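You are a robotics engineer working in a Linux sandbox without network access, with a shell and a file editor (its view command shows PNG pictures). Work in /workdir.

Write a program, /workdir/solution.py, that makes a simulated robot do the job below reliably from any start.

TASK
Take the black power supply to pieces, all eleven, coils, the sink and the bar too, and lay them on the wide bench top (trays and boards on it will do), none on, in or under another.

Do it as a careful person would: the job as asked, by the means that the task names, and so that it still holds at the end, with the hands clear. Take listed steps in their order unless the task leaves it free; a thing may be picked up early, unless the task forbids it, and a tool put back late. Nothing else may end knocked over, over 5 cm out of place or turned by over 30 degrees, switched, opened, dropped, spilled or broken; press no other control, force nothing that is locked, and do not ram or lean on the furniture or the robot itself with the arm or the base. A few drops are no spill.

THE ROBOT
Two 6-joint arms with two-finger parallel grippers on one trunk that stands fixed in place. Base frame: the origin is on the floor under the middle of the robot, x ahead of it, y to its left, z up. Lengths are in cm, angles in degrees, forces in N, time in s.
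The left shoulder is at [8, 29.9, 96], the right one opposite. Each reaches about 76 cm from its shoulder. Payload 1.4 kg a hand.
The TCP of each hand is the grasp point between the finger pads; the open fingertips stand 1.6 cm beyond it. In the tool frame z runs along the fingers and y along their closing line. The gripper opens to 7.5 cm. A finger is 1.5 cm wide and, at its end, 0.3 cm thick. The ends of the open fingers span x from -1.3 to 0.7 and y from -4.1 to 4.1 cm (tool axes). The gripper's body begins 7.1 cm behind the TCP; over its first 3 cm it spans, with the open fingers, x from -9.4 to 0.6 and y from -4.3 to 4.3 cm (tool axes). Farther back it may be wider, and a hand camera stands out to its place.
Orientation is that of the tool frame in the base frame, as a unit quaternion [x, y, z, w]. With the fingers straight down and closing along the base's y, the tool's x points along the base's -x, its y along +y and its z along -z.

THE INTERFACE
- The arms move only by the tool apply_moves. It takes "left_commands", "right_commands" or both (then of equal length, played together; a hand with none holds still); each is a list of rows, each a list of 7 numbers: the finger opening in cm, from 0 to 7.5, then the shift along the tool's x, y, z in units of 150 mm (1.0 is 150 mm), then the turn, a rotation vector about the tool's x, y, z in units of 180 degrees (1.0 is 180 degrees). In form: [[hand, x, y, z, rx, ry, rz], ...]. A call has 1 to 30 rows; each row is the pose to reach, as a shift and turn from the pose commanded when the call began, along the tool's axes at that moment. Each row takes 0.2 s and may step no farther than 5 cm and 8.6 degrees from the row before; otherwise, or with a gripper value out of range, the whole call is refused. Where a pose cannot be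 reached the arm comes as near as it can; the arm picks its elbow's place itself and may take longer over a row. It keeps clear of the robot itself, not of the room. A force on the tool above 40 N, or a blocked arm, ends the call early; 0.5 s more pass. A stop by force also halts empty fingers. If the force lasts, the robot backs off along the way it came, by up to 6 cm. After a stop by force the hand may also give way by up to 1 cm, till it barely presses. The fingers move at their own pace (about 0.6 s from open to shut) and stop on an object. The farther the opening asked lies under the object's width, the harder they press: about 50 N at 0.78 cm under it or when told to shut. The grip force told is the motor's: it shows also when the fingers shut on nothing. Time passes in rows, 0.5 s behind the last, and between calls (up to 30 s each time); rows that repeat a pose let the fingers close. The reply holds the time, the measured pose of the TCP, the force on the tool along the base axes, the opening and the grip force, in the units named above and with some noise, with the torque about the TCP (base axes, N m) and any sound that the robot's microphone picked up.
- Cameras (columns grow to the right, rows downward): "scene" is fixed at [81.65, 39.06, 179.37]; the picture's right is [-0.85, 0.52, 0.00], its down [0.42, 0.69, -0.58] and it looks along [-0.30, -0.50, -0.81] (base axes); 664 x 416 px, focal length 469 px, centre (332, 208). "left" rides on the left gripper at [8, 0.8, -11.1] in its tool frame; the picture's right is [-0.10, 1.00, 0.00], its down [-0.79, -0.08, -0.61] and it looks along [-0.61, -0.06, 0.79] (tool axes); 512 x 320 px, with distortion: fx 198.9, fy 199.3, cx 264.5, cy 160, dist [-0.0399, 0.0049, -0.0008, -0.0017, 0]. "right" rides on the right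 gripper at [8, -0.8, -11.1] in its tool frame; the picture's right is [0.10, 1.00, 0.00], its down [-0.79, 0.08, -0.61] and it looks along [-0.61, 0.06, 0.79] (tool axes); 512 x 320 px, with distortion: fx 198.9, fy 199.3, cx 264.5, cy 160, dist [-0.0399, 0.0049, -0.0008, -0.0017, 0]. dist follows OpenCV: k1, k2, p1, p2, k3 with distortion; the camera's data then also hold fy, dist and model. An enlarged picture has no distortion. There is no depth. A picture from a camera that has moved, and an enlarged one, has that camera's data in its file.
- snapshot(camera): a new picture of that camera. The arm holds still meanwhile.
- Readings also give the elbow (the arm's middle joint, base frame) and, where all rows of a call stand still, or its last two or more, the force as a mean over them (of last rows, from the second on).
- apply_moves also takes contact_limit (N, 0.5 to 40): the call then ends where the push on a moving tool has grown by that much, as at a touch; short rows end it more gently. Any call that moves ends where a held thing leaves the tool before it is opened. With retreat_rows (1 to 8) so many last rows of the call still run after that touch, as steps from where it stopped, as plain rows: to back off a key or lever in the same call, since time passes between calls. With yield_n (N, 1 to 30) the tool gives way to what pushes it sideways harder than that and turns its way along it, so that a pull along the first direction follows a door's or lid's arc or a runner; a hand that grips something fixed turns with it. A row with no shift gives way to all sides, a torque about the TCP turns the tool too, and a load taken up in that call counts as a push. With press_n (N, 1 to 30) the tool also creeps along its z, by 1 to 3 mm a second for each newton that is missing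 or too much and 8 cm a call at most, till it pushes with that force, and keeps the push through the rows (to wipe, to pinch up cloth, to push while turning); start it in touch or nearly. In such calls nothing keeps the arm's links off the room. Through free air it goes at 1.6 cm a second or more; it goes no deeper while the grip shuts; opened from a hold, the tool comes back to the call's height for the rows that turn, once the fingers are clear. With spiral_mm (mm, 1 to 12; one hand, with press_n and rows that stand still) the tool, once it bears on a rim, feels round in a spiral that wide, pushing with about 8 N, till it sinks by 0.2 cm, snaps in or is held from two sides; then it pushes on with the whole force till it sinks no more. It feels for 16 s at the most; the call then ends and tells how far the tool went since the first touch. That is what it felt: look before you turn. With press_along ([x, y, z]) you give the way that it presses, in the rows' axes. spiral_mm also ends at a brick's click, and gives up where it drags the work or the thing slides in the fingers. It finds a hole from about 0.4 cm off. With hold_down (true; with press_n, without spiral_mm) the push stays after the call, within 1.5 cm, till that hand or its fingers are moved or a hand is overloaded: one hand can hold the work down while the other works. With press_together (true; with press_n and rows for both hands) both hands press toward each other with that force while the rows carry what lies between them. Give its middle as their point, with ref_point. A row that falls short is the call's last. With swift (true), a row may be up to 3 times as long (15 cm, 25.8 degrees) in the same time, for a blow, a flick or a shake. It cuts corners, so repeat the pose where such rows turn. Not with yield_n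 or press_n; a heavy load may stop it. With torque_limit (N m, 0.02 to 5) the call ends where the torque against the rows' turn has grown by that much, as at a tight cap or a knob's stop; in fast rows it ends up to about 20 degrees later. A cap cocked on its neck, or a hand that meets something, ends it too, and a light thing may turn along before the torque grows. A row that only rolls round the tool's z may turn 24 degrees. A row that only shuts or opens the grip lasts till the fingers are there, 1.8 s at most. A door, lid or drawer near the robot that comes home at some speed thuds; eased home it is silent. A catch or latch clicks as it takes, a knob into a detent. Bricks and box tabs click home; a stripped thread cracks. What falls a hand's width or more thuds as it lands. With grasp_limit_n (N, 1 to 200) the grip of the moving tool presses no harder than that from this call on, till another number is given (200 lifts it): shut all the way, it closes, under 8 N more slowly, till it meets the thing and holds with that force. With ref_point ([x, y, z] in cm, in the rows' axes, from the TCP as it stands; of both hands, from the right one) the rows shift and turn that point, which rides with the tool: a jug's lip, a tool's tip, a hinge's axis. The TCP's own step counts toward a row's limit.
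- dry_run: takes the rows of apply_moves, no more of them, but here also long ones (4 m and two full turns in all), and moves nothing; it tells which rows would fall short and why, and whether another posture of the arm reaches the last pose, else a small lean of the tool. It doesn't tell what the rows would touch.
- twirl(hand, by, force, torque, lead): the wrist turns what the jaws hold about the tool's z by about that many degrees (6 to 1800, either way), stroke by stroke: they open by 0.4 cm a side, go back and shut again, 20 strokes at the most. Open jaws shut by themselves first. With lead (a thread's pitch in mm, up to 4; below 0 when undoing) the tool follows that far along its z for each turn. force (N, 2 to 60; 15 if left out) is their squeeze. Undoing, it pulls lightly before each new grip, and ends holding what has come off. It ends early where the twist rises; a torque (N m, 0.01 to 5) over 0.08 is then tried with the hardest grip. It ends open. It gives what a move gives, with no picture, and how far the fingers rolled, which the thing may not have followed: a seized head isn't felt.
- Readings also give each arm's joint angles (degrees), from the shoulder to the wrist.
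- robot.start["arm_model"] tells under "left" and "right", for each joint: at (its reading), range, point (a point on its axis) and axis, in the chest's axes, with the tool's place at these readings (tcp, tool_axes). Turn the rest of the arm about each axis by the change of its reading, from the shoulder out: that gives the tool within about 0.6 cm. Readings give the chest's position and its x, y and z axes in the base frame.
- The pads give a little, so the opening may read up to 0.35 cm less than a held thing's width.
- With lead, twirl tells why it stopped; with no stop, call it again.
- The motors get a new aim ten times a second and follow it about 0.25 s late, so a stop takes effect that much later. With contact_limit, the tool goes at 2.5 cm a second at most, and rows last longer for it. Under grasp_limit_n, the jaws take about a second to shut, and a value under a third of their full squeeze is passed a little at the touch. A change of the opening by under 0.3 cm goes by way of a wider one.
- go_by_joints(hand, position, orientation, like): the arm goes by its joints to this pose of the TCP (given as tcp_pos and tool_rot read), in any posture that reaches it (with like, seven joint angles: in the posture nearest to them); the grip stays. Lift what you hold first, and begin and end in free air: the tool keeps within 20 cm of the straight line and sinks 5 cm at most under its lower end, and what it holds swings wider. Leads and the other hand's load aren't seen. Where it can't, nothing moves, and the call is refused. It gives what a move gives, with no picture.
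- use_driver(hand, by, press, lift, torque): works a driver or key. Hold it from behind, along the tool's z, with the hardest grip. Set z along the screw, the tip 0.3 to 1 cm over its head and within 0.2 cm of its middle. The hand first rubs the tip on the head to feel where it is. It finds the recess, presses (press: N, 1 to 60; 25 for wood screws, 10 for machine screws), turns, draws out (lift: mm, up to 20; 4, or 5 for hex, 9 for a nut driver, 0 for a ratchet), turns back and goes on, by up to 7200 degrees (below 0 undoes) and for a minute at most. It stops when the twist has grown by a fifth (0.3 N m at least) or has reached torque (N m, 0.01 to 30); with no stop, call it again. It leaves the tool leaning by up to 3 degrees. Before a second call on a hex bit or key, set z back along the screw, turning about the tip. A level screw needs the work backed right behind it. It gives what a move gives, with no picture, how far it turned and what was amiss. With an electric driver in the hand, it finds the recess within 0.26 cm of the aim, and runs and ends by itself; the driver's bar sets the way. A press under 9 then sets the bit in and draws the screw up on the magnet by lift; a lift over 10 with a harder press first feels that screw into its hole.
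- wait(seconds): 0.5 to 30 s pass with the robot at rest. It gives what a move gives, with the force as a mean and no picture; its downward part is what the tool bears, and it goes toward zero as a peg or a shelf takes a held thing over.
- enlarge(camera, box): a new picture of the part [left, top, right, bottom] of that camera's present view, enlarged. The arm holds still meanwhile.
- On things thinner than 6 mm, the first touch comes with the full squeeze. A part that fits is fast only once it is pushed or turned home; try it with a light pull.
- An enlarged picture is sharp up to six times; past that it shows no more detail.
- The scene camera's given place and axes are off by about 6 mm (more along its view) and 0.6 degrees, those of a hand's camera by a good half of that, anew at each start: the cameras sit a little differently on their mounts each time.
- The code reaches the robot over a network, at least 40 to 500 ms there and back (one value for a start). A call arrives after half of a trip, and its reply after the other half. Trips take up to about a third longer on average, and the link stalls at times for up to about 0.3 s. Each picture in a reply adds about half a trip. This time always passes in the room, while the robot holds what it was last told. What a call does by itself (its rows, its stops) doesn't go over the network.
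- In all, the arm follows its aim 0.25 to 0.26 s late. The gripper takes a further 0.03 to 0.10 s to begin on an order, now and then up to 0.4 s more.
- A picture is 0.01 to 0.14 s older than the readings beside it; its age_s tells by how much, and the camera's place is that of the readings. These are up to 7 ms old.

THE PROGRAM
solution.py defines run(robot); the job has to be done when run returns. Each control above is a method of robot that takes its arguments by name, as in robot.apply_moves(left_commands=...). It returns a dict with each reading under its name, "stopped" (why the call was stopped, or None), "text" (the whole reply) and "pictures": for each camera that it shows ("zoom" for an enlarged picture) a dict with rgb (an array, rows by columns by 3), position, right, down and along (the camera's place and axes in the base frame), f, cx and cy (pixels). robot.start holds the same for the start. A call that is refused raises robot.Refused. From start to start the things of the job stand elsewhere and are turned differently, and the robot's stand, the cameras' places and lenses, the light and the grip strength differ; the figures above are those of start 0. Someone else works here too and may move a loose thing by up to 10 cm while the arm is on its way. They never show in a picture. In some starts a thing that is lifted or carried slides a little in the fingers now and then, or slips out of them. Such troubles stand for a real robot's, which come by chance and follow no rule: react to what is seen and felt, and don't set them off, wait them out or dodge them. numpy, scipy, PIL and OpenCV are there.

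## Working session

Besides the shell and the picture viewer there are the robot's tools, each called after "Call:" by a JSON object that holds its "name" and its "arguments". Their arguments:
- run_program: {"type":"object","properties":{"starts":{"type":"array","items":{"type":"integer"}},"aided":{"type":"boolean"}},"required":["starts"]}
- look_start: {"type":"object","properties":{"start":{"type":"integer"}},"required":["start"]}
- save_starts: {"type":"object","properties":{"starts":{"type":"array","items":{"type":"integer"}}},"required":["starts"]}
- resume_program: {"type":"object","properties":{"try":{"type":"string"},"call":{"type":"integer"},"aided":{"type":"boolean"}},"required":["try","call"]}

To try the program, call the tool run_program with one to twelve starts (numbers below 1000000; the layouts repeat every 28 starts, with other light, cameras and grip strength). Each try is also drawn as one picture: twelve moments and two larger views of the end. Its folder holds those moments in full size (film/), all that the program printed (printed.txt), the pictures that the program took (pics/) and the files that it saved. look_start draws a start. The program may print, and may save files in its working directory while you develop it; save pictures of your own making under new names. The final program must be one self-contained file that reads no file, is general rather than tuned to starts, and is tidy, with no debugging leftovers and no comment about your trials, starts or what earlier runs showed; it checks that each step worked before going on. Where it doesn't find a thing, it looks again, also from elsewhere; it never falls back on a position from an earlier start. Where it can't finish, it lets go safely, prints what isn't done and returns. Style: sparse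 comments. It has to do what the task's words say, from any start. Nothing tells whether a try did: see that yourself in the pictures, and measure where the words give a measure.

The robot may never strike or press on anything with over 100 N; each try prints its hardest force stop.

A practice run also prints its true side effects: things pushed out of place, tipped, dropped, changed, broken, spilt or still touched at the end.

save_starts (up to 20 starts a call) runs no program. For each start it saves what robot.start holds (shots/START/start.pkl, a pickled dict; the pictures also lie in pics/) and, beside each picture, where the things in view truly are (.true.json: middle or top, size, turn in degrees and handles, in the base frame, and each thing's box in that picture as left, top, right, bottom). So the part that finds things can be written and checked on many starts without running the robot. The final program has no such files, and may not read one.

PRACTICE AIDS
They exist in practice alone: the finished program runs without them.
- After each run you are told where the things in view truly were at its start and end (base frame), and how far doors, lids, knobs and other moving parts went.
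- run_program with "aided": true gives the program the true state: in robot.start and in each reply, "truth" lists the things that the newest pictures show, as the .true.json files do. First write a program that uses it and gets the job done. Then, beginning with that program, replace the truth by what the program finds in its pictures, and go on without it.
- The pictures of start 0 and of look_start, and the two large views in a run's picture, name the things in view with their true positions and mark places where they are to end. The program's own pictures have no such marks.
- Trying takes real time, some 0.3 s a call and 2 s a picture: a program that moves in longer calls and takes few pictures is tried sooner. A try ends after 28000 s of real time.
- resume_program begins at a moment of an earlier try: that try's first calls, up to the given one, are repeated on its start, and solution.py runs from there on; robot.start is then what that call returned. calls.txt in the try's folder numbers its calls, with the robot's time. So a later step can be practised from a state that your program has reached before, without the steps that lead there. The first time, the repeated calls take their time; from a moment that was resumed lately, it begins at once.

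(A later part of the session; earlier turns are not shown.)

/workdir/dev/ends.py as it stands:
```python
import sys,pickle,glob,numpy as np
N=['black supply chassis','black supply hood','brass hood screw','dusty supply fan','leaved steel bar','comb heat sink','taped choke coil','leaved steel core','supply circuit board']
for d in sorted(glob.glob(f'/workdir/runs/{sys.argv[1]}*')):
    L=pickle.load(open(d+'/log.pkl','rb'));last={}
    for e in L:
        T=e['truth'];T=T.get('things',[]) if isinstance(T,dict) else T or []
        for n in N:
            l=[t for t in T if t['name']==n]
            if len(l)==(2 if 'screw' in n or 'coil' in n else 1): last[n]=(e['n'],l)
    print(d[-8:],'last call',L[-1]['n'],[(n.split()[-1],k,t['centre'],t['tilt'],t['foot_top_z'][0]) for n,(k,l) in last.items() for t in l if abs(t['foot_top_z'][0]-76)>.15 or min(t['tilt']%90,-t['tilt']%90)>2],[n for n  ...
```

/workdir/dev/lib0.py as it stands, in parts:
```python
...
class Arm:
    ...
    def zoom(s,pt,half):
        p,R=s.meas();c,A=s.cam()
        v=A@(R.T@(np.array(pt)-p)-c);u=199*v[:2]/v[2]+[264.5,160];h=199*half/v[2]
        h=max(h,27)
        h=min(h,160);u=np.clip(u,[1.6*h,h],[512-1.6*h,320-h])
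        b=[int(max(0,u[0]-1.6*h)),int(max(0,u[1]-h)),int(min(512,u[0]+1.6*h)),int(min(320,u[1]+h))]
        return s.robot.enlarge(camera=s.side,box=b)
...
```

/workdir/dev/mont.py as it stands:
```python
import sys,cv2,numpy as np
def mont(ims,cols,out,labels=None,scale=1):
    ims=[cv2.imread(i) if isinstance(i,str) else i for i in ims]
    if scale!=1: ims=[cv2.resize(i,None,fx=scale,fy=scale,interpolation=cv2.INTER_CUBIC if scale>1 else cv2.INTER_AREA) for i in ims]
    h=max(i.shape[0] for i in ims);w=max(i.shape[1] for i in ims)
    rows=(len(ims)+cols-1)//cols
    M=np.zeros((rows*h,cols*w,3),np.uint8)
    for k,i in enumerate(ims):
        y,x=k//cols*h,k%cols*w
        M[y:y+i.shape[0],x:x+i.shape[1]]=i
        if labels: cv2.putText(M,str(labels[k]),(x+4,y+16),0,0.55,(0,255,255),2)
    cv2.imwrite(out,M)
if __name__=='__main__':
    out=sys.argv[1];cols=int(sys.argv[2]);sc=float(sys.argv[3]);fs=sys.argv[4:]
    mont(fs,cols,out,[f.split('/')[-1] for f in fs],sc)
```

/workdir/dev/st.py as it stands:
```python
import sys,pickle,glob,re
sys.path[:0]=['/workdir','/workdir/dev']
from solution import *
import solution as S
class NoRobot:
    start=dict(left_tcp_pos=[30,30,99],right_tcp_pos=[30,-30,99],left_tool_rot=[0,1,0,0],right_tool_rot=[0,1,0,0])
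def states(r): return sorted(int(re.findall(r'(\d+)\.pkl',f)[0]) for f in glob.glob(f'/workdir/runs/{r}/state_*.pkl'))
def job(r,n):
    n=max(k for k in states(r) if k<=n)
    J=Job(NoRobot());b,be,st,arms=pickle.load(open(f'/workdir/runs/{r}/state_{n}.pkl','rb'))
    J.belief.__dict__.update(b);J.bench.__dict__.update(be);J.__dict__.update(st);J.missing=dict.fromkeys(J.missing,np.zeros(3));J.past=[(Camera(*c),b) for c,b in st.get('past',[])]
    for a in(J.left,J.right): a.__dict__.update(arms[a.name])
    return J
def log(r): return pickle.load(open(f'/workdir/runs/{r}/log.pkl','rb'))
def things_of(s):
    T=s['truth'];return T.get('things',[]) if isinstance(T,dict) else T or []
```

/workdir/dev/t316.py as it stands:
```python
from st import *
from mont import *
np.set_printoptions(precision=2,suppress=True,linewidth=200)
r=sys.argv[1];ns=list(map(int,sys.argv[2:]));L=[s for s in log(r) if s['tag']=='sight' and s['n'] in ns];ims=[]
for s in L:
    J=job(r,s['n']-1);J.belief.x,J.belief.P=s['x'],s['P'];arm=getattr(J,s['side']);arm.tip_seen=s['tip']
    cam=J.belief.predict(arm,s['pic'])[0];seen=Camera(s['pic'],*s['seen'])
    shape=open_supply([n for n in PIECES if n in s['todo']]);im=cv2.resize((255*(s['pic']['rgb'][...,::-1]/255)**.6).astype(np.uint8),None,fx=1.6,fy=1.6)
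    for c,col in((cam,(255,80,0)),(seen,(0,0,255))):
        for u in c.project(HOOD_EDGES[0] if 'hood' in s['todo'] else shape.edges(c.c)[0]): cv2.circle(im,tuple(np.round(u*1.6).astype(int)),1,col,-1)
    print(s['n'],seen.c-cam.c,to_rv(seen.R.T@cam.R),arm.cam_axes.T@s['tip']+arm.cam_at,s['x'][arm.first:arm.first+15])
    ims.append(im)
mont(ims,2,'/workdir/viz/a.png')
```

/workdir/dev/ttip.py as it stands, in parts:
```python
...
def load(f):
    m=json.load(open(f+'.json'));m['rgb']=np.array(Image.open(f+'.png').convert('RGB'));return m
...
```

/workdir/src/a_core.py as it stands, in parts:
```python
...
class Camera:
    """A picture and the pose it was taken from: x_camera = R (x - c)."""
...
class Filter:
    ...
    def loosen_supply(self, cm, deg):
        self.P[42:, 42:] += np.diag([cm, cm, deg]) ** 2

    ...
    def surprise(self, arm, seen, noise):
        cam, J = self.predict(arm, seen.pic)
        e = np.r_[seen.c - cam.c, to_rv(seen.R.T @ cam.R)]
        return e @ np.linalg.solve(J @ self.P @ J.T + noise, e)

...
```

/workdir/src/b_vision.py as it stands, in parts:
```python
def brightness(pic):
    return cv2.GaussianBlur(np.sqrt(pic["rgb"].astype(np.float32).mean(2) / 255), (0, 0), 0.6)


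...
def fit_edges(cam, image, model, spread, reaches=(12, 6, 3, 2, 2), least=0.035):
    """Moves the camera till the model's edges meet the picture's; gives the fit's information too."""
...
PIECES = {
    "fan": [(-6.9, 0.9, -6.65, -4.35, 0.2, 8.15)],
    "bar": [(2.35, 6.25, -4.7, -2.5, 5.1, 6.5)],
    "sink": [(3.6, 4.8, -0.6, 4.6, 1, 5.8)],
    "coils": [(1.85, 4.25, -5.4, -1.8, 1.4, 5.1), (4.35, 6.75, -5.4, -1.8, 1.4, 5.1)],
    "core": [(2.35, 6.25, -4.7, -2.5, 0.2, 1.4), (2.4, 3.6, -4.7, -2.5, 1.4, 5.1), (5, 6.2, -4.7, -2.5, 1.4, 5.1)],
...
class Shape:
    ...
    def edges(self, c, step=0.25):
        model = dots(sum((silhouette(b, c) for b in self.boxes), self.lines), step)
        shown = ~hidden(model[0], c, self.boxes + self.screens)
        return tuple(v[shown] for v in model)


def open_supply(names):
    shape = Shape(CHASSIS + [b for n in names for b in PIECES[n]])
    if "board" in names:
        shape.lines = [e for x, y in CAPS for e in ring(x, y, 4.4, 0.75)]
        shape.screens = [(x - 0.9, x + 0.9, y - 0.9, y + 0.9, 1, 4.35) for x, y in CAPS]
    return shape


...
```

Call:
{"name": "run_program", "arguments": {"starts": [330,320,316,400,401,402,403,404,405,406,407,408]}}

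```text
start 330: the program ran to its end; ended at 723 s after 389 calls; force stops 0; side effects: none; picture: runs/053_start330/film.png
truly, at the start (base frame, cm): wide bench top top [65.0, -12.0, 76.0], turned -90.0 degrees; black supply chassis middle [52.6, 10.7, 80.1], turned -100.0 degrees; dusty supply fan middle [47.7, 14.6, 80.2], turned -100.0 degrees; black supply hood middle [52.6, 10.7, 81.4], turned -100.0 degrees; brass hood screw middle [59.6, 14.5, 84.9], turned -100.0 degrees; brass hood screw middle [45.6, 6.9, 84.9], turned -100.0 degrees
truly, at the end (base frame, cm): wide bench top top [65.0, -12.0, 76.0], turned -90.0 degrees; black supply chassis middle [51.3, 11.8, 80.1], turned -96.0 degrees; supply circuit board middle [50.4, 29.2, 77.9], turned -87.0 degrees; comb heat sink middle [51.8, 43.3, 78.4], turned -58.0 degrees; dusty supply fan middle [59.2, 44.1, 80.0], turned -28.0 degrees; leaved steel core middle [58.3, 35.2, 78.5], turned -68.0 degrees; taped choke coil middle [64.9, 36.4, 77.8], turned -67.0 degrees; taped choke coil middle [56.6, 40.7, 77.8], turned -68.0 degrees; leaved steel bar middle [48.7, 47.4, 76.6], turned -48.0 degrees; black supply hood middle [55.7, -49.2, 81.1], turned -179.0 degrees; brass hood screw middle [53.4, 48.9, 77.1], turned 164.0 degrees
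truly, parts that move: scrap scale tare button slides from 0 (shut) to 2 (open) mm: -0 at the start, -0 to -0 on the way, -0 at the end; supply rocker switch turns from -11 (shut) to 11 (open) degrees: -11 at the start, -11 to -11 on the way, -11 at the end; supply fan wheel turns from 0 (shut) to 360 (open) degrees: 0 at the start, 0 to 0 on the way, 0 at the end; dead supply fan wheel turns from 0 (shut) to 360 (open) degrees: 0 at the start, 0 to 0 on the way, 0 at the end
 [  0.3  -0.7 -10.7] 3.56
[375 691] pull 3.5610202371522206 0.48351427538069913 [  1.   -1.1 -11.6] 3.56
[376 693] >> heard: pop
[376 693] pull 1.1587942689471618 4.101134375617974 [-1.1  0.9 -2.6] 3.56
[380 705] lay board [49.   30.   79.01] turn [-0. -0. 10.]
[382 711] down [ 0.18 -0.02  0.2 ] [ 0.5 -1.3  3.7] 3.56
[386 716] register board 2.07 [-0.3  -0.15  0.  ]
Done.
[389 723] end wall 1029

start 320: the program ran to its end; ended at 704 s after 365 calls; force stops 0; side effects: none; picture: runs/053_start320/film.png
truly, at the start (base frame, cm): wide bench top top [55.0, -2.0, 76.0], turned -90.0 degrees; black supply chassis middle [49.9, 18.1, 80.1], turned -29.0 degrees; dusty supply fan middle [44.6, 14.7, 80.2], turned -29.0 degrees; black supply hood middle [49.9, 18.1, 81.4], turned -29.0 degrees; brass hood screw middle [48.6, 25.9, 84.9], turned -29.0 degrees; brass hood screw middle [51.3, 10.2, 84.9], turned -29.0 degrees; dust brush middle [65.0, 33.0, 76.8], turned -86.0 degrees; thumb screw middle [69.2, 15.0, 84.9], turned -90.0 degrees
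truly, at the end (base frame, cm): wide bench top top [55.0, -2.0, 76.0], turned -90.0 degrees; black supply chassis middle [43.6, 3.3, 80.1], turned -96.0 degrees; supply circuit board middle [44.1, 17.6, 77.9], turned 174.0 degrees; taped choke coil middle [40.0, 44.3, 77.8], turned -27.0 degrees; black supply hood middle [46.8, -52.7, 81.1], turned 172.0 degrees; brass hood screw middle [47.7, 55.8, 77.1], turned 1.0 degrees; dust brush middle [65.0, 33.0, 76.8], turned -86.0 degrees; choke core middle [66.5, -34.2, 77.8], turned -70.0 degrees; copper coil middle [66.5, -32.9, 77.8], turned -70.0 degrees; copper coil middle [65.2, -26.0, 77.8], turned -125.0 degrees
truly, parts that move: scrap scale tare button slides from 0 (shut) to 2 (open) mm: -0 at the start, -0 to -0 on the way, -0 at the end; supply rocker switch turns from -11 (shut) to 11 (open) degrees: -11 at the start, -11 to -11 on the way, -11 at the end; supply fan wheel turns from 0 (shut) to 360 (open) degrees: 0 at the start, 0 to 0 on the way, 0 at the end
prise 23.9 [ 0.19 -0.4  -0.2 ]
[351 671] pull 2.6227192556741983 0.1771680030661571 [  0.8   0.  -10.5] 3.56
[352 673] >> heard: pop
[352 673] pull 1.0699343918989683 2.942968336888626 [-0.1 -0.7 -3.1] 3.56
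[356 684] lay board [44.   18.   78.91] turn [  0.   0. -90.]
[358 692] down [0.16 0.06 0.55] [ 1.8 -0.1  4.9] 3.56
[362 698] register board 2.68 [0.   0.15 0.  ]
Done.
[365 704] end wall 972

start 316: the program ran to its end; ended at 758 s after 427 calls; force stops 0; side effects: none; picture: runs/053_start316/film.png
truly, at the start (base frame, cm): wide bench top top [60.0, -2.0, 76.0], turned -90.0 degrees; black supply chassis middle [50.9, 13.9, 80.1], turned -40.0 degrees; dusty supply fan middle [45.0, 11.6, 80.2], turned -40.0 degrees; black supply hood middle [50.9, 13.9, 81.4], turned -40.0 degrees; brass hood screw middle [51.0, 21.8, 84.9], turned -40.0 degrees; brass hood screw middle [50.7, 5.9, 84.9], turned -40.0 degrees; dust brush middle [70.0, 33.0, 76.8], turned -86.0 degrees; thumb screw middle [74.2, 15.0, 84.9], turned -90.0 degrees
truly, at the end (base frame, cm): wide bench top top [60.0, -2.0, 76.0], turned -90.0 degrees; black supply chassis middle [47.3, 3.4, 80.1], turned -98.0 degrees; supply circuit board middle [45.6, 20.1, 77.9], turned -99.0 degrees; leaved steel core middle [58.7, 44.5, 78.5], turned -99.0 degrees; black supply hood middle [50.9, -52.2, 81.1], turned -178.0 degrees; brass hood screw middle [57.3, 50.3, 77.1], turned 37.0 degrees
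truly, parts that move: supply rocker switch turns from -11 (shut) to 11 (open) degrees: -11 at the start, -11 to -11 on the way, -11 at the end; supply fan wheel turns from 0 (shut) to 360 (open) degrees: 0 at the start, 0 to 0 on the way, 0 at the end; scrap scale tare button slides from 0 (shut) to 2 (open) mm: -0 at the start, -0 to -0 on the way, -0 at the end
se 20.0 [ 0.12 -0.09  0.05]
[413 728] pull 2.4808229704702853 0.33722462855543256 [ -0.1   0.1 -11.5] 3.56
[414 729] >> heard: pop
[414 729] pull 1.3574104415467758 2.7102277272655755 [-1.2  0.3 -2.3] 3.56
[418 741] lay board [44.   21.   79.15] turn [0. 0. 0.]
[420 747] down [ 0.06 -0.06  0.08] [-0.5 -0.7  3.9] 3.56
[424 752] register board 2.04 [-0.3  -0.15  0.  ]
Done.
[427 758] end wall 1129

start 400: the program ran to its end; ended at 784 s after 426 calls; force stops 0; side effects: none; picture: runs/053_start400/film.png
truly, at the start (base frame, cm): wide bench top top [60.0, -2.0, 76.0], turned -90.0 degrees; black supply chassis middle [50.9, 13.9, 80.1], turned -40.0 degrees; dusty supply fan middle [45.0, 11.6, 80.2], turned -40.0 degrees; black supply hood middle [50.9, 13.9, 81.4], turned -40.0 degrees; brass hood screw middle [51.0, 21.8, 84.9], turned -40.0 degrees; brass hood screw middle [50.7, 5.9, 84.9], turned -40.0 degrees
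truly, at the end (base frame, cm): wide bench top top [60.0, -2.0, 76.0], turned -90.0 degrees; black supply chassis middle [47.2, 3.3, 80.1], turned -96.0 degrees; supply circuit board middle [45.5, 20.2, 77.9], turned -97.0 degrees; taped choke coil middle [60.4, 45.9, 77.8], turned -8.0 degrees; black supply hood middle [52.2, -53.3, 81.1], turned -170.0 degrees; brass hood screw middle [56.4, 50.1, 77.1], turned 33.0 degrees
truly, parts that move: supply rocker switch turns from -11 (shut) to 11 (open) degrees: -11 at the start, -11 to -11 on the way, -11 at the end; scrap scale tare button slides from 0 (shut) to 2 (open) mm: -0 at the start, -0 to -0 on the way, -0 at the end; supply fan wheel turns from 0 (shut) to 360 (open) degrees: 0 at the start, 0 to 0 on the way, 0 at the end
.57 surprise 25.4 [ 0.52 -0.34 -0.09]
[412 752] pull 2.572231246280438 0.24274395732886944 [ 0.3 -1.1 -9.4] 3.55
[413 754] >> heard: pop
[413 754] pull 1.5793331788268574 2.4996058522497435 [-1.   0.9 -2.2] 3.55
[417 766] lay board [44.   21.   79.13] turn [0. 0. 0.]
[419 772] down [0.02 0.01 0.03] [1.1 0.1 1.2] 3.55
[423 777] register board 2.20 [-0.45 -0.15  0.  ]
Done.
[426 783] end wall 1092

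start 401: the program ran to its end; ended at 791 s after 409 calls; force stops 0; side effects: none; picture: runs/053_start401/film.png
truly, at the start (base frame, cm): wide bench top top [60.0, -2.0, 76.0], turned -90.0 degrees; black supply chassis middle [52.4, 22.4, 80.1], turned -116.0 degrees; dusty supply fan middle [48.8, 27.5, 80.2], turned -116.0 degrees; black supply hood middle [52.4, 22.4, 81.4], turned -116.0 degrees; brass hood screw middle [60.2, 24.1, 84.9], turned -116.0 degrees; brass hood screw middle [44.7, 20.7, 84.9], turned -116.0 degrees
truly, at the end (base frame, cm): wide bench top top [60.0, -2.0, 76.0], turned -90.0 degrees; black supply chassis middle [47.2, 4.8, 80.1], turned -98.0 degrees; supply circuit board middle [44.8, 21.8, 77.9], turned -89.0 degrees; dusty supply fan middle [45.0, 58.4, 80.0], turned 0.0 degrees; black supply hood middle [51.4, -49.3, 81.1], turned 179.0 degrees; brass hood screw middle [49.7, 38.6, 76.7], turned 8.0 degrees; brass hood screw middle [48.5, 53.8, 77.1], turned 180.0 degrees
truly, parts that move: scrap scale tare button slides from 0 (shut) to 2 (open) mm: -0 at the start, -0 to -0 on the way, -0 at the end; supply rocker switch turns from -11 (shut) to 11 (open) degrees: -11 at the start, -11 to -11 on the way, -11 at the end; supply fan wheel turns from 0 (shut) to 360 (open) degrees: 0 at the start, 0 to 0 on the way, 0 at the end
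rise 15.4 [ 0.26 -0.09 -0.01]
[395 758] pull 2.567327772312268 0.22861027538449719 [  0.6  -0.2 -10. ] 3.55
[396 760] >> heard: pop
[396 760] pull 1.1863083258865572 2.809061393755229 [ 0.4 -0.4 -2.9] 3.55
[400 772] lay board [45.   22.   79.16] turn [ 0.  0. 10.]
[402 778] down [0.04 0.04 0.11] [ 0.8 -0.2  4.2] 3.55
[406 783] register board 2.41 [-0.15 -0.3   0.  ]
Done.
[409 790] end wall 1125

start 402: the program ran to its end; ended at 746 s after 419 calls; force stops 0; side effects: none; picture: runs/053_start402/film.png
truly, at the start (base frame, cm): wide bench top top [50.0, 3.0, 76.0], turned -90.0 degrees; black supply chassis middle [39.7, 1.1, 80.1], turned -64.0 degrees; supply circuit board middle [41.5, 1.9, 78.7], turned -64.0 degrees; dusty supply fan middle [33.4, 1.4, 80.2], turned -64.0 degrees; black supply hood middle [39.7, 1.1, 81.4], turned -64.0 degrees; brass hood screw middle [43.1, 8.3, 84.9], turned -64.0 degrees; brass hood screw middle [36.3, -6.1, 84.9], turned -64.0 degrees; choke core middle [60.6, -19.7, 77.8], turned -125.0 degrees; thumb screw middle [64.2, 20.0, 84.9], turned -90.0 degrees; copper coil middle [60.2, -21.0, 77.8], turned -125.0 degrees; copper coil middle [61.6, -18.9, 77.8], turned -125.0 degrees; steel yoke middle [63.1, -21.5, 77.8], turned -125.0 degrees; copper coil middle [61.5, -27.9, 77.8], turned -70.0 degrees; pliers middle [65.4, -7.8, 76.8], turned -15.0 degrees; choke core middle [61.5, -29.2, 77.8], turned -70.0 degrees; copper coil middle [62.3, -30.2, 77.8], turned -70.0 degrees
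truly, at the end (base frame, cm): wide bench top top [50.0, 3.0, 76.0], turned -90.0 degrees; black supply chassis middle [40.6, 2.5, 80.1], turned -97.0 degrees; supply circuit board middle [39.5, 19.7, 77.9], turned -59.0 degrees; leaved steel bar middle [37.6, 35.4, 76.6], turned -41.0 degrees; black supply hood middle [44.2, -49.0, 81.1], turned -168.0 degrees; brass hood screw middle [44.5, 52.5, 77.1], turned 140.0 degrees; brass hood screw middle [44.3, 58.5, 77.1], turned -168.0 degrees; dust brush middle [60.0, 38.0, 76.8], turned -86.0 degrees; choke core middle [61.5, -29.2, 77.8], turned -70.0 degrees; copper coil middle [61.5, -27.9, 77.8], turned -70.0 degrees; copper coil middle [62.3, -30.2, 77.8], turned -70.0 degrees; copper coil middle [60.2, -21.0, 77.8], turned -125.0 degrees; choke core middle [60.6, -19.7, 77.8], turned -125.0 degrees; thumb screw middle [64.2, 20.0, 84.9], turned -90.0 degrees; hard disk middle [65.0, -40.5, 77.3], turned -84.0 degrees; scrap scale tare button middle [60.4, 56.0, 77.9], slid to -0.0 (shut 0.0, open 0.2)
truly, parts that move: scrap scale tare button slides from 0 (shut) to 2 (open) mm: -0 at the start, -0 to -0 on the way, -0 at the end; supply fan wheel turns from 0 (shut) to 360 (open) degrees: 0 at the start, 0 to 0 on the way, 0 at the end; supply rocker switch turns from -11 (shut) to 11 (open) degrees: -11 at the start, -11 to -11 on the way, -11 at the end
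] renewed False [ 0.03  0.02 -0.08]
[402 710] miss right True 0.06 0.3
[403 710] renewed False [-0.03  0.04 -0.03]
[403 710] ===== recover [ 41.38   2.32 -99.  ] ['board'] wall 1032
[410 720] seek board left [39.86 19.89 79.  ] 13 2.24 [39.67 20.08 78.45] [ 0.07 -0.03  1.  ]
[416 736] seek board left [39.67 20.08 78.45] 4 2.20 [40.18 19.61 78.17] [-0.    0.02  1.  ]
Done.
[419 746] end wall 1091

start 403: the program ran to its end; ended at 635 s after 371 calls; force stops 0; side effects: none; picture: runs/053_start403/film.png
truly, at the start (base frame, cm): wide bench top top [50.0, -2.0, 76.0], turned -90.0 degrees; black supply chassis middle [44.5, 23.5, 80.1], turned -94.0 degrees; supply circuit board middle [46.5, 23.4, 78.7], turned -94.0 degrees; dusty supply fan middle [39.2, 26.8, 80.2], turned -94.0 degrees; black supply hood middle [44.5, 23.5, 81.4], turned -94.0 degrees; brass hood screw middle [51.0, 28.1, 84.9], turned -94.0 degrees; brass hood screw middle [38.0, 18.9, 84.9], turned -94.0 degrees; dust brush middle [60.0, 33.0, 76.8], turned -86.0 degrees; thumb screw middle [64.2, 15.0, 84.9], turned -90.0 degrees; scrap scale tare button middle [60.4, 51.0, 77.9], slid to -0.0 (shut 0.0, open 0.2)
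truly, at the end (base frame, cm): wide bench top top [50.0, -2.0, 76.0], turned -90.0 degrees; black supply chassis middle [42.7, 4.5, 80.1], turned -99.0 degrees; supply circuit board middle [39.3, 20.0, 77.9], turned -30.0 degrees; comb heat sink middle [35.6, 50.8, 78.4], turned -91.0 degrees; dusty supply fan middle [47.8, 55.4, 80.0], turned -31.0 degrees; leaved steel core middle [45.5, 41.9, 78.5], turned -32.0 degrees; taped choke coil middle [38.3, 45.4, 77.8], turned -31.0 degrees; taped choke coil middle [32.2, 44.7, 77.8], turned -11.0 degrees; black supply hood middle [40.5, -53.8, 81.1], turned 179.0 degrees; brass hood screw middle [36.0, 55.4, 77.1], turned 31.0 degrees; dust brush middle [60.0, 33.0, 76.8], turned -86.0 degrees; choke core middle [61.5, -34.2, 77.8], turned -70.0 degrees; copper coil middle [61.5, -32.9, 77.8], turned -70.0 degrees; copper coil middle [60.2, -26.0, 77.8], turned -125.0 degrees; copper coil middle [62.3, -35.2, 77.8], turned -70.0 degrees; choke core middle [60.6, -24.7, 77.8], turned -125.0 degrees
truly, parts that move: scrap scale tare button slides from 0 (shut) to 2 (open) mm: -0 at the start, -0 to -0 on the way, -0 at the end; supply rocker switch turns from -11 (shut) to 11 (open) degrees: -11 at the start, -11 to -11 on the way, -11 at the end; supply fan wheel turns from 0 (shut) to 360 (open) degrees: 0 at the start, 0 to 0 on the way, 0 at the end
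e 38.4 [ 0.63 -0.45 -0.15]
[357 604] pull 2.6111903659398052 0.19435746364167983 [ -0.2   1.4 -10.5] 3.56
[358 606] >> heard: pop
[358 606] pull 1.167786483585985 2.8625729245521825 [-0.8 -0.1 -2.9] 3.56
[362 617] lay board [39.   20.   79.16] turn [ 0.  0. 70.]
[364 624] down [-0.03 -0.01  0.17] [-0.6 -1.4  2.5] 3.56
[368 629] register board 2.61 [ 0.   -0.15  0.  ]
Done.
[371 635] end wall 939

start 404: the program ran to its end; ended at 641 s after 374 calls; force stops 0; side effects: none; picture: runs/053_start404/film.png
truly, at the start (base frame, cm): wide bench top top [55.0, -2.0, 76.0], turned -90.0 degrees; black supply chassis middle [49.9, 18.1, 80.1], turned -29.0 degrees; dusty supply fan middle [44.6, 14.7, 80.2], turned -29.0 degrees; black supply hood middle [49.9, 18.1, 81.4], turned -29.0 degrees; brass hood screw middle [48.6, 25.9, 84.9], turned -29.0 degrees; brass hood screw middle [51.3, 10.2, 84.9], turned -29.0 degrees; dust brush middle [65.0, 33.0, 76.8], turned -86.0 degrees; thumb screw middle [69.2, 15.0, 84.9], turned -90.0 degrees
truly, at the end (base frame, cm): wide bench top top [55.0, -2.0, 76.0], turned -90.0 degrees; black supply chassis middle [43.8, 3.6, 80.1], turned -97.0 degrees; supply circuit board middle [44.0, 17.8, 77.9], turned 173.0 degrees; black supply hood middle [47.1, -52.7, 81.1], turned -178.0 degrees; brass hood screw middle [47.7, 55.9, 77.1], turned -1.0 degrees; dust brush middle [65.0, 33.0, 76.8], turned -86.0 degrees; choke core middle [66.5, -34.2, 77.8], turned -70.0 degrees; copper coil middle [66.5, -32.9, 77.8], turned -70.0 degrees
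truly, parts that move: scrap scale tare button slides from 0 (shut) to 2 (open) mm: -0 at the start, -0 to -0 on the way, -0 at the end; supply rocker switch turns from -11 (shut) to 11 (open) degrees: -11 at the start, -11 to -11 on the way, -11 at the end; supply fan wheel turns from 0 (shut) to 360 (open) degrees: 0 at the start, 0 to 0 on the way, 0 at the end
9.0 [ 0.3  -0.21  0.02]
[360 610] pull 2.6105510493782873 0.1840353650375306 [ -0.4   0.7 -10.1] 3.57
[361 612] >> heard: pop
[361 612] pull 1.5269316534501485 2.4912026826187343 [-0.8  0.2 -2.3] 3.57
[365 623] lay board [44.   18.   79.21] turn [ -0.   0. -90.]
[367 630] down [-0.04 -0.07 -0.02] [-0.3  0.7  0.7] 3.56
[371 635] register board 2.79 [-0.15  0.45  0.  ]
Done.
[374 641] end wall 947

start 405: the program ran to its end; ended at 651 s after 388 calls; force stops 0; side effects: none; picture: runs/053_start405/film.png
truly, at the start (base frame, cm): wide bench top top [55.0, -2.0, 76.0], turned -90.0 degrees; black supply chassis middle [46.1, 5.3, 80.1], turned -69.0 degrees; supply circuit board middle [48.0, 6.1, 78.7], turned -69.0 degrees; dusty supply fan middle [39.9, 6.2, 80.2], turned -69.0 degrees; black supply hood middle [46.1, 5.3, 81.4], turned -69.0 degrees; brass hood screw middle [50.2, 12.2, 84.9], turned -69.0 degrees; brass hood screw middle [42.1, -1.5, 84.9], turned -69.0 degrees
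truly, at the end (base frame, cm): wide bench top top [55.0, -2.0, 76.0], turned -90.0 degrees; black supply chassis middle [43.1, 4.7, 80.1], turned -94.0 degrees; supply circuit board middle [44.5, 19.2, 77.9], turned 173.0 degrees; dusty supply fan middle [54.4, 45.5, 80.0], turned -26.0 degrees; leaved steel core middle [54.2, 38.9, 78.5], turned -27.0 degrees; black supply hood middle [48.5, -53.5, 81.1], turned -167.0 degrees; brass hood screw middle [47.6, 57.1, 77.1], turned 2.0 degrees; brass hood screw middle [47.3, 51.9, 77.1], turned -175.0 degrees; choke core middle [66.5, -34.2, 77.8], turned -70.0 degrees; dust brush middle [65.0, 33.0, 76.8], turned -86.0 degrees; copper coil middle [66.5, -32.9, 77.8], turned -70.0 degrees; copper coil middle [65.2, -26.0, 77.8], turned -125.0 degrees; copper coil middle [67.3, -35.2, 77.8], turned -70.0 degrees; choke core middle [65.6, -24.7, 77.8], turned -125.0 degrees
truly, parts that move: scrap scale tare button slides from 0 (shut) to 2 (open) mm: -0 at the start, -0 to -0 on the way, -0 at the end; supply fan wheel turns from 0 (shut) to 360 (open) degrees: 0 at the start, 0 to 0 on the way, 0 at the end; supply rocker switch turns from -11 (shut) to 11 (open) degrees: -11 at the start, -11 to -11 on the way, -11 at the end
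67 608] TROUBLE it slipped ['step:2030', 'take_out:1701', 'lay:1525', 'check_hold:1350'] w 0.0 0.0
board: it slipped
[372 615] ===== recover [ 43.43   4.23 -96.89] ['board'] wall 904
[379 624] seek board left [45.07 19.05 79.  ] 13 2.60 [44.05 19.15 78.57] [-0.06 -0.03  1.  ]
[385 640] seek board left [44.05 19.15 78.57] 4 2.23 [44.12 19.21 78.1 ] [ 0.02 -0.02  1.  ]
Done.
[388 650] end wall 960

start 406: the program ran to its end; ended at 695 s after 384 calls; force stops 0; side effects: none; picture: runs/053_start406/film.png
truly, at the start (base frame, cm): wide bench top top [55.0, -7.0, 76.0], turned -90.0 degrees; black supply chassis middle [46.4, -1.6, 80.1], turned -89.0 degrees; dusty supply fan middle [40.8, 1.3, 80.2], turned -89.0 degrees; black supply hood middle [46.4, -1.6, 81.4], turned -89.0 degrees; brass hood screw middle [52.5, 3.5, 84.9], turned -89.0 degrees; brass hood screw middle [40.2, -6.7, 84.9], turned -89.0 degrees; scrap scale tare button middle [65.4, 46.0, 77.9], slid to -0.0 (shut 0.0, open 0.2)
truly, at the end (base frame, cm): wide bench top top [55.0, -7.0, 76.0], turned -90.0 degrees; black supply chassis middle [43.1, 0.1, 80.1], turned -95.0 degrees; supply circuit board middle [44.8, 14.3, 77.9], turned 174.0 degrees; dusty supply fan middle [54.2, 42.3, 80.0], turned -27.0 degrees; leaved steel core middle [55.7, 34.7, 78.5], turned -37.0 degrees; taped choke coil middle [49.7, 36.9, 77.8], turned -27.0 degrees; black supply hood middle [47.5, -53.0, 81.1], turned -177.0 degrees; brass hood screw middle [54.7, 47.3, 77.1], turned 44.0 degrees; copper coil middle [65.2, -31.0, 77.8], turned -125.0 degrees; choke core middle [65.6, -29.7, 77.8], turned -125.0 degrees; choke core middle [66.5, -39.2, 77.8], turned -70.0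 degrees; copper coil middle [66.5, -37.9, 77.8], turned -70.0 degrees
truly, parts that move: scrap scale tare button slides from 0 (shut) to 2 (open) mm: -0 at the start, -0 to -0 on the way, -0 at the end; supply fan wheel turns from 0 (shut) to 360 (open) degrees: 0 at the start, 0 to 0 on the way, 0 at the end; supply rocker switch turns from -11 (shut) to 11 (open) degrees: -11 at the start, -11 to -11 on the way, -11 at the end
e 38.0 [ 0.55 -0.54 -0.25]
[370 662] pull 2.6233349527992686 0.13690856489814962 [  1.    0.3 -10.4] 3.55
[371 664] >> heard: pop
[371 664] pull 0.640943499205207 3.3202291957661174 [ 0.1  0.7 -1.9] 3.55
[375 675] lay board [46.   14.   79.37] turn [ -0.   0. -90.]
[377 683] down [ 0.03  0.01 -0.06] [-0.4 -0.3 -1.2] 3.55
[381 688] register board 2.55 [0.15 0.   0.  ]
Done.
[384 695] end wall 963

start 407: the program ran to its end; ended at 690 s after 393 calls; force stops 0; side effects: none; picture: runs/053_start407/film.png
truly, at the start (base frame, cm): wide bench top top [60.0, -7.0, 76.0], turned -90.0 degrees; black supply chassis middle [48.3, -0.8, 80.1], turned -83.0 degrees; dusty supply fan middle [42.4, 1.5, 80.2], turned -83.0 degrees; black supply hood middle [48.3, -0.8, 81.4], turned -83.0 degrees; brass hood screw middle [53.8, 4.9, 84.9], turned -83.0 degrees; brass hood screw middle [42.7, -6.5, 84.9], turned -83.0 degrees
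truly, at the end (base frame, cm): wide bench top top [60.0, -7.0, 76.0], turned -90.0 degrees; black supply chassis middle [47.7, 0.8, 80.1], turned -97.0 degrees; supply circuit board middle [45.8, 18.4, 77.9], turned -88.0 degrees; comb heat sink middle [61.0, 46.8, 78.4], turned -58.0 degrees; dusty supply fan middle [51.3, 45.7, 80.0], turned -18.0 degrees; leaved steel core middle [58.7, 34.1, 78.5], turned -38.0 degrees; taped choke coil middle [53.8, 39.3, 77.8], turned -78.0 degrees; leaved steel bar middle [60.2, 39.8, 76.6], turned -49.0 degrees; black supply hood middle [51.1, -56.7, 81.1], turned -89.0 degrees; brass hood screw middle [55.7, 49.9, 76.7], turned -100.0 degrees
truly, parts that move: scrap scale tare button slides from 0 (shut) to 2 (open) mm: -0 at the start, -0 to -0 on the way, -0 at the end; supply rocker switch turns from -11 (shut) to 11 (open) degrees: -11 at the start, -11 to -11 on the way, -11 at the end; supply fan wheel turns from 0 (shut) to 360 (open) degrees: 0 at the start, 0 to 0 on the way, 0 at the end
surprise 35.7 [ 0.65 -0.15  0.04]
[379 659] pull 2.6098955053036974 0.17646146256997497 [ 0.   0.8 -8.6] 3.58
[380 661] >> heard: pop
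[380 661] pull 1.736353849668447 2.261307400973692 [ 0.4 -0.2 -1.8] 3.58
[384 672] lay board [46.   18.   79.19] turn [ 0. -0. 10.]
[386 678] down [0.14 0.11 0.07] [-0.3 -1.   3.6] 3.58
[390 683] register board 2.32 [-0.15 -0.45  0.  ]
Done.
[393 689] end wall 957

start 408: the program ran to its end; ended at 616 s after 366 calls; force stops 0; side effects: none; picture: runs/053_start408/film.png
truly, at the start (base frame, cm): wide bench top top [50.0, -12.0, 76.0], turned -90.0 degrees; black supply chassis middle [42.8, -2.7, 80.1], turned -26.0 degrees; supply circuit board middle [43.7, -0.8, 78.7], turned -26.0 degrees; dusty supply fan middle [37.7, -6.3, 80.2], turned -26.0 degrees; black supply hood middle [42.8, -2.7, 81.4], turned -26.0 degrees; brass hood screw middle [41.0, 5.1, 84.9], turned -26.0 degrees; brass hood screw middle [44.6, -10.4, 84.9], turned -26.0 degrees; choke core middle [60.5, -34.7, 77.8], turned -125.0 degrees; copper coil middle [60.2, -36.0, 77.8], turned -125.0 degrees; copper coil middle [61.6, -33.9, 77.8], turned -125.0 degrees; pliers middle [65.4, -22.8, 76.8], turned -15.0 degrees; steel yoke middle [63.1, -36.5, 77.8], turned -125.0 degrees; thumb screw middle [64.2, 5.0, 84.9], turned -90.0 degrees; copper coil middle [61.5, -42.9, 77.8], turned -70.0 degrees; choke core middle [61.5, -44.2, 77.8], turned -70.0 degrees; dust brush middle [60.0, 23.0, 76.8], turned -86.0 degrees
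truly, at the end (base frame, cm): wide bench top top [50.0, -12.0, 76.0], turned -90.0 degrees; black supply chassis middle [41.3, 0.0, 80.1], turned -97.0 degrees; supply circuit board middle [40.9, 17.2, 77.9], turned -47.0 degrees; comb heat sink middle [53.0, 33.4, 78.4], turned -67.0 degrees; taped choke coil middle [38.4, 38.8, 77.8], turned -27.0 degrees; taped choke coil middle [44.4, 36.4, 77.8], turned -97.0 degrees; leaved steel bar middle [51.7, 38.5, 76.6], turned -7.0 degrees; black supply hood middle [42.6, -58.4, 81.1], turned -177.0 degrees; brass hood screw middle [52.6, 43.6, 77.1], turned -7.0 degrees; copper coil middle [60.2, -36.0, 77.8], turned -125.0 degrees; choke core middle [60.5, -34.7, 77.8], turned -125.0 degrees; scrap scale tare button middle [60.4, 41.0, 77.9], slid to -0.0 (shut 0.0, open 0.2); copper coil middle [61.6, -33.9, 77.8], turned -125.0 degrees; copper coil middle [61.5, -42.9, 77.8], turned -70.0 degrees; choke core middle [61.5, -44.2, 77.8], turned -70.0 degrees; steel yoke middle [63.1, -36.5, 77.8], turned -125.0 degrees
truly, parts that move: scrap scale tare button slides from 0 (shut) to 2 (open) mm: -0 at the start, -0 to -0 on the way, -0 at the end; supply fan wheel turns from 0 (shut) to 360 (open) degrees: 0 at the start, 0 to 0 on the way, 0 at the end; supply rocker switch turns from -11 (shut) to 11 (open) degrees: -11 at the start, -11 to -11 on the way, -11 at the end
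rprise 5.2 [ 0.21 -0.16  0.05]
[348 580] sight l score 0.43 share 0.60 surprise 41.3 [ 0.59 -0.56 -0.32]
[353 589] >> heard: pop
[353 589] pull 1.3788917103769904 1.4414585551144938 [-2.9  2.8 -2.3] 3.56
[357 599] lay board [40.   17.   79.12] turn [-0. -0. 50.]
[359 605] down [ 0.15 -0.08  0.05] [-0.4 -0.7  1.2] 3.58
[363 610] register board 2.48 [ 0.   -0.15  0.  ]
Done.
[366 616] end wall 912
```

```bash
cd /workdir; python3 dev/ends.py 053; grep -h "TROUBLE\|DROP" runs/053*/printed.txt /dev/null -H | cut -c6-150; grep -h " tip " runs/053_start3[23]0/printed.txt runs/053_start40[0134]/printed.txt | tr '\n' ';'; cd dev; python3 t316.py 053_start408 346 348 ; cp ../viz/a.png ../viz/b.png; grep -n "sight l" ../runs/053_start403/printed.txt | tail -2
```

```text
start316 last call 424 [] ['black supply chassis', 'black supply hood', 'brass hood screw', 'dusty supply fan', 'leaved steel bar', 'comb heat sink', 'taped choke coil', 'leaved steel core', 'supply circuit board']
start320 last call 362 [] ['black supply chassis', 'black supply hood', 'brass hood screw', 'dusty supply fan', 'leaved steel bar', 'comb heat sink', 'taped choke coil', 'leaved steel core', 'supply circuit board']
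start330 last call 386 [] ['black supply chassis', 'black supply hood', 'brass hood screw', 'dusty supply fan', 'leaved steel bar', 'comb heat sink', 'taped choke coil', 'leaved steel core', 'supply circuit board']
start400 last call 423 [] ['black supply chassis', 'black supply hood', 'brass hood screw', 'dusty supply fan', 'leaved steel bar', 'comb heat sink', 'taped choke coil', 'leaved steel core', 'supply circuit board']
start401 last call 406 [] ['black supply chassis', 'black supply hood', 'brass hood screw', 'dusty supply fan', 'leaved steel bar', 'comb heat sink', 'taped choke coil', 'leaved steel core', 'supply circuit board']
start402 last call 416 [] ['black supply chassis', 'black supply hood', 'brass hood screw', 'dusty supply fan', 'leaved steel bar', 'comb heat sink', 'taped choke coil', 'leaved steel core', 'supply circuit board']
start403 last call 368 [] ['black supply chassis', 'black supply hood', 'brass hood screw', 'dusty supply fan', 'leaved steel bar', 'comb heat sink', 'taped choke coil', 'leaved steel core', 'supply circuit board']
start404 last call 371 [] ['black supply chassis', 'black supply hood', 'brass hood screw', 'dusty supply fan', 'leaved steel bar', 'comb heat sink', 'taped choke coil', 'leaved steel core', 'supply circuit board']
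start405 last call 385 [] ['black supply chassis', 'black supply hood', 'brass hood screw', 'dusty supply fan', 'leaved steel bar', 'comb heat sink', 'taped choke coil', 'leaved steel core', 'supply circuit board']
start406 last call 381 [] ['black supply chassis', 'black supply hood', 'brass hood screw', 'dusty supply fan', 'leaved steel bar', 'comb heat sink', 'taped choke coil', 'leaved steel core', 'supply circuit board']
start407 last call 390 [] ['black supply chassis', 'black supply hood', 'brass hood screw', 'dusty supply fan', 'leaved steel bar', 'comb heat sink', 'taped choke coil', 'leaved steel core', 'supply circuit board']
start408 last call 363 [] ['black supply chassis', 'black supply hood', 'brass hood screw', 'dusty supply fan', 'leaved steel bar', 'comb heat sink', 'taped choke coil', 'leaved steel core', 'supply circuit board']
053_start401/printed.txt:[104 176] TROUBLE it slipped ['step:2024', 'unscrew:1621', 'lay:1525', 'check_hold:1350'] w 0.01 7.52
053_start402/printed.txt:[236 399] TROUBLE it slipped ['step:2030', 'take_out:1701', 'lay:1525', 'check_hold:1350'] w 0.0 0.01
053_start402/printed.txt:[396 702] TROUBLE it slipped ['step:2030', 'take_out:1701', 'lay:1526', 'check_hold:1350'] w 0.0 0.02
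053_start405/printed.txt:[367 608] TROUBLE it slipped ['step:2030', 'take_out:1701', 'lay:1525', 'check_hold:1350'] w 0.0 0.0
[2 3] tip right [0.38 0.28 1.77];[4 5] tip right [0.38 0.28 1.76];[6 8] tip left None;[8 11] tip left [ 0.39 -0.17  1.55];[10 14] tip left None;[12 17] tip left [ 0.39 -0.17  1.56];[2 2] tip right [ 0.48 -0.03  1.71];[4 5] tip right [ 0.49 -0.03  1.72];[6 9] tip left [0.79 0.13 1.57];[8 12] tip left [0.79 0.13 1.58];[2 3] tip right [0.5  0.03 1.81];[4 5] tip right [0.5  0.03 1.81];[6 9] tip left [0.98 0.06 1.09];[8 11] tip left [0.98 0.06 1.09];[2 3] tip right [ 0.48 -0.05  1.74];[4 6] tip right [ 0.48 -0.05  1.75];[6 9] tip left None;[8 12] tip left [ 0.29 -0.3   2.03];[10 15] tip left None;[12 18] tip left [ 0.29 -0.3   2.05];[2 3] tip right [ 0.66 -0.28  1.55];[4 5] tip right [ 0.66 -0.28  1.55];[6 8] tip left None;[8 10] tip left None;[10 12] tip left None;[12 14] tip left [0.63 0.15 1.59];[14 17] tip left None;[16 19] tip left [0.63 0.15 1.58];[2 3] tip right [ 0.88 -0.13  1.93];[4 5] tip right [ 0.88 -0.13  1.93];[6 8] tip left [0.26 0.18 1.83];[8 10] tip left [0.26 0.17 1.83];346 [ 0.21 -0.16  0.05] [ 0.2  -0.06  0.12] [ 0.42 -0.19  1.78] [ 0.63  0.76 -0.1   1.28  0.51  0.6   0.04  0.08  0.2  -0.02 -0.11 -0.12  0.29  0.   -0.17]
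348 [ 0.59 -0.56 -0.32] [1.25 0.57 0.26] [ 0.42 -0.19  1.78] [ 0.64  0.7  -0.05  1.28  0.51  0.66  0.06  0.08  0.19 -0.01 -0.1  -0.12  0.29  0.   -0.18]
121:[350 593] sight l score 0.54 share 0.59 surprise 5.6 [ 0.19 -0.19  0.06]
122:[352 595] sight l score 0.44 share 0.55 surprise 38.4 [ 0.63 -0.45 -0.15]
```

View /workdir/viz/b.png

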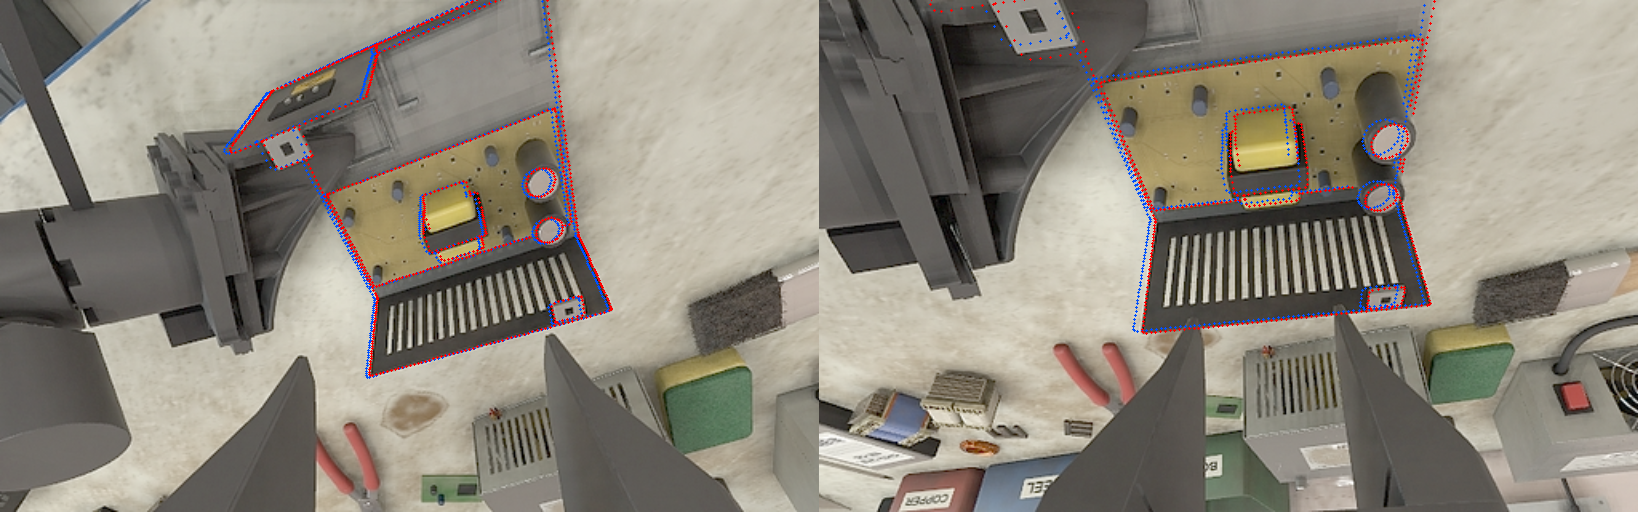

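```bash
cd /workdir && cat > dev/last.py <<'E'
import sys,glob,json,cv2,numpy as np
sys.path.insert(0,'/workdir/dev')
from mont import mont
ims=[];names=[]
for d in sorted(glob.glob(f'/workdir/runs/{sys.argv[1]}*')):
    F=sorted(glob.glob(d+'/pics/*zoom.json'),key=lambda f:int(f.split('/')[-1].split('_')[0]))
    W=[f for f in F if json.load(open(f))['f']<200 and json.load(open(f))['position'][2]>110 and json.load(open(f))['position'][1]>20]
    a=cv2.imread(W[-1][:-4]+'png')[:190,60:470]
    ims.append(cv2.resize(a,None,fx=1.5,fy=1.5,interpolation=cv2.INTER_CUBIC));names.append(d[-3:])
mont(ims,3,'/workdir/viz/a.png',names,1)
E
python3 dev/last.py 053; cd dev; python3 - <<'E'
from st import *
import os
out=[]
for d in sorted(glob.glob('/workdir/runs/053*')):
    r=os.path.basename(d);J=job(r,0)
    for s in log(r):
        if s['tag']!='sight' or 'hood' in s['todo']: continue
        J.belief.x,J.belief.P=s['x'].copy(),s['P'].copy();arm=getattr(J,s['side']);arm.tip_seen=s['tip']
        seen=Camera(s['pic'],*s['seen']);shape=open_supply([n for n in PIECES if n in s['todo']])
        _,fits,info=fit_edges(seen,brightness(s['pic']),shape.edges(seen.c),np.diag([1.5,1.5,1.5,4,4,4])**2,(2,))
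        noise=np.linalg.inv(info+1e-3*np.eye(6));a=J.belief.surprise(arm,seen,noise);J.belief.loosen_supply(8,30);b=J.belief.surprise(arm,seen,noise)
        out.append((b,a,r[-3:],s['n'],s['side'][0],s['todo'][0]))
print(len(out));print([(round(o[0]),round(o[1]),*o[2:]) for o in sorted(out,reverse=True)[:14]])
E
```

```text
322
[(30, 33, '406', 197, 'l', 'fan'), (21, 25, '401', 369, 'l', 'board'), (20, 38, '406', 362, 'l', 'board'), (20, 41, '408', 348, 'l', 'board'), (17, 41, '330', 366, 'l', 'board'), (16, 51, '405', 353, 'l', 'board'), (13, 20, '401', 219, 'l', 'fan'), (13, 16, '403', 190, 'l', 'fan'), (13, 18, '407', 203, 'l', 'fan'), (12, 12, '405', 182, 'l', 'fan'), (11, 16, '405', 186, 'l', 'fan'), (10, 11, '407', 199, 'l', 'fan'), (10, 13, '402', 187, 'l', 'fan'), (10, 32, '402', 383, 'l', 'board')]
```

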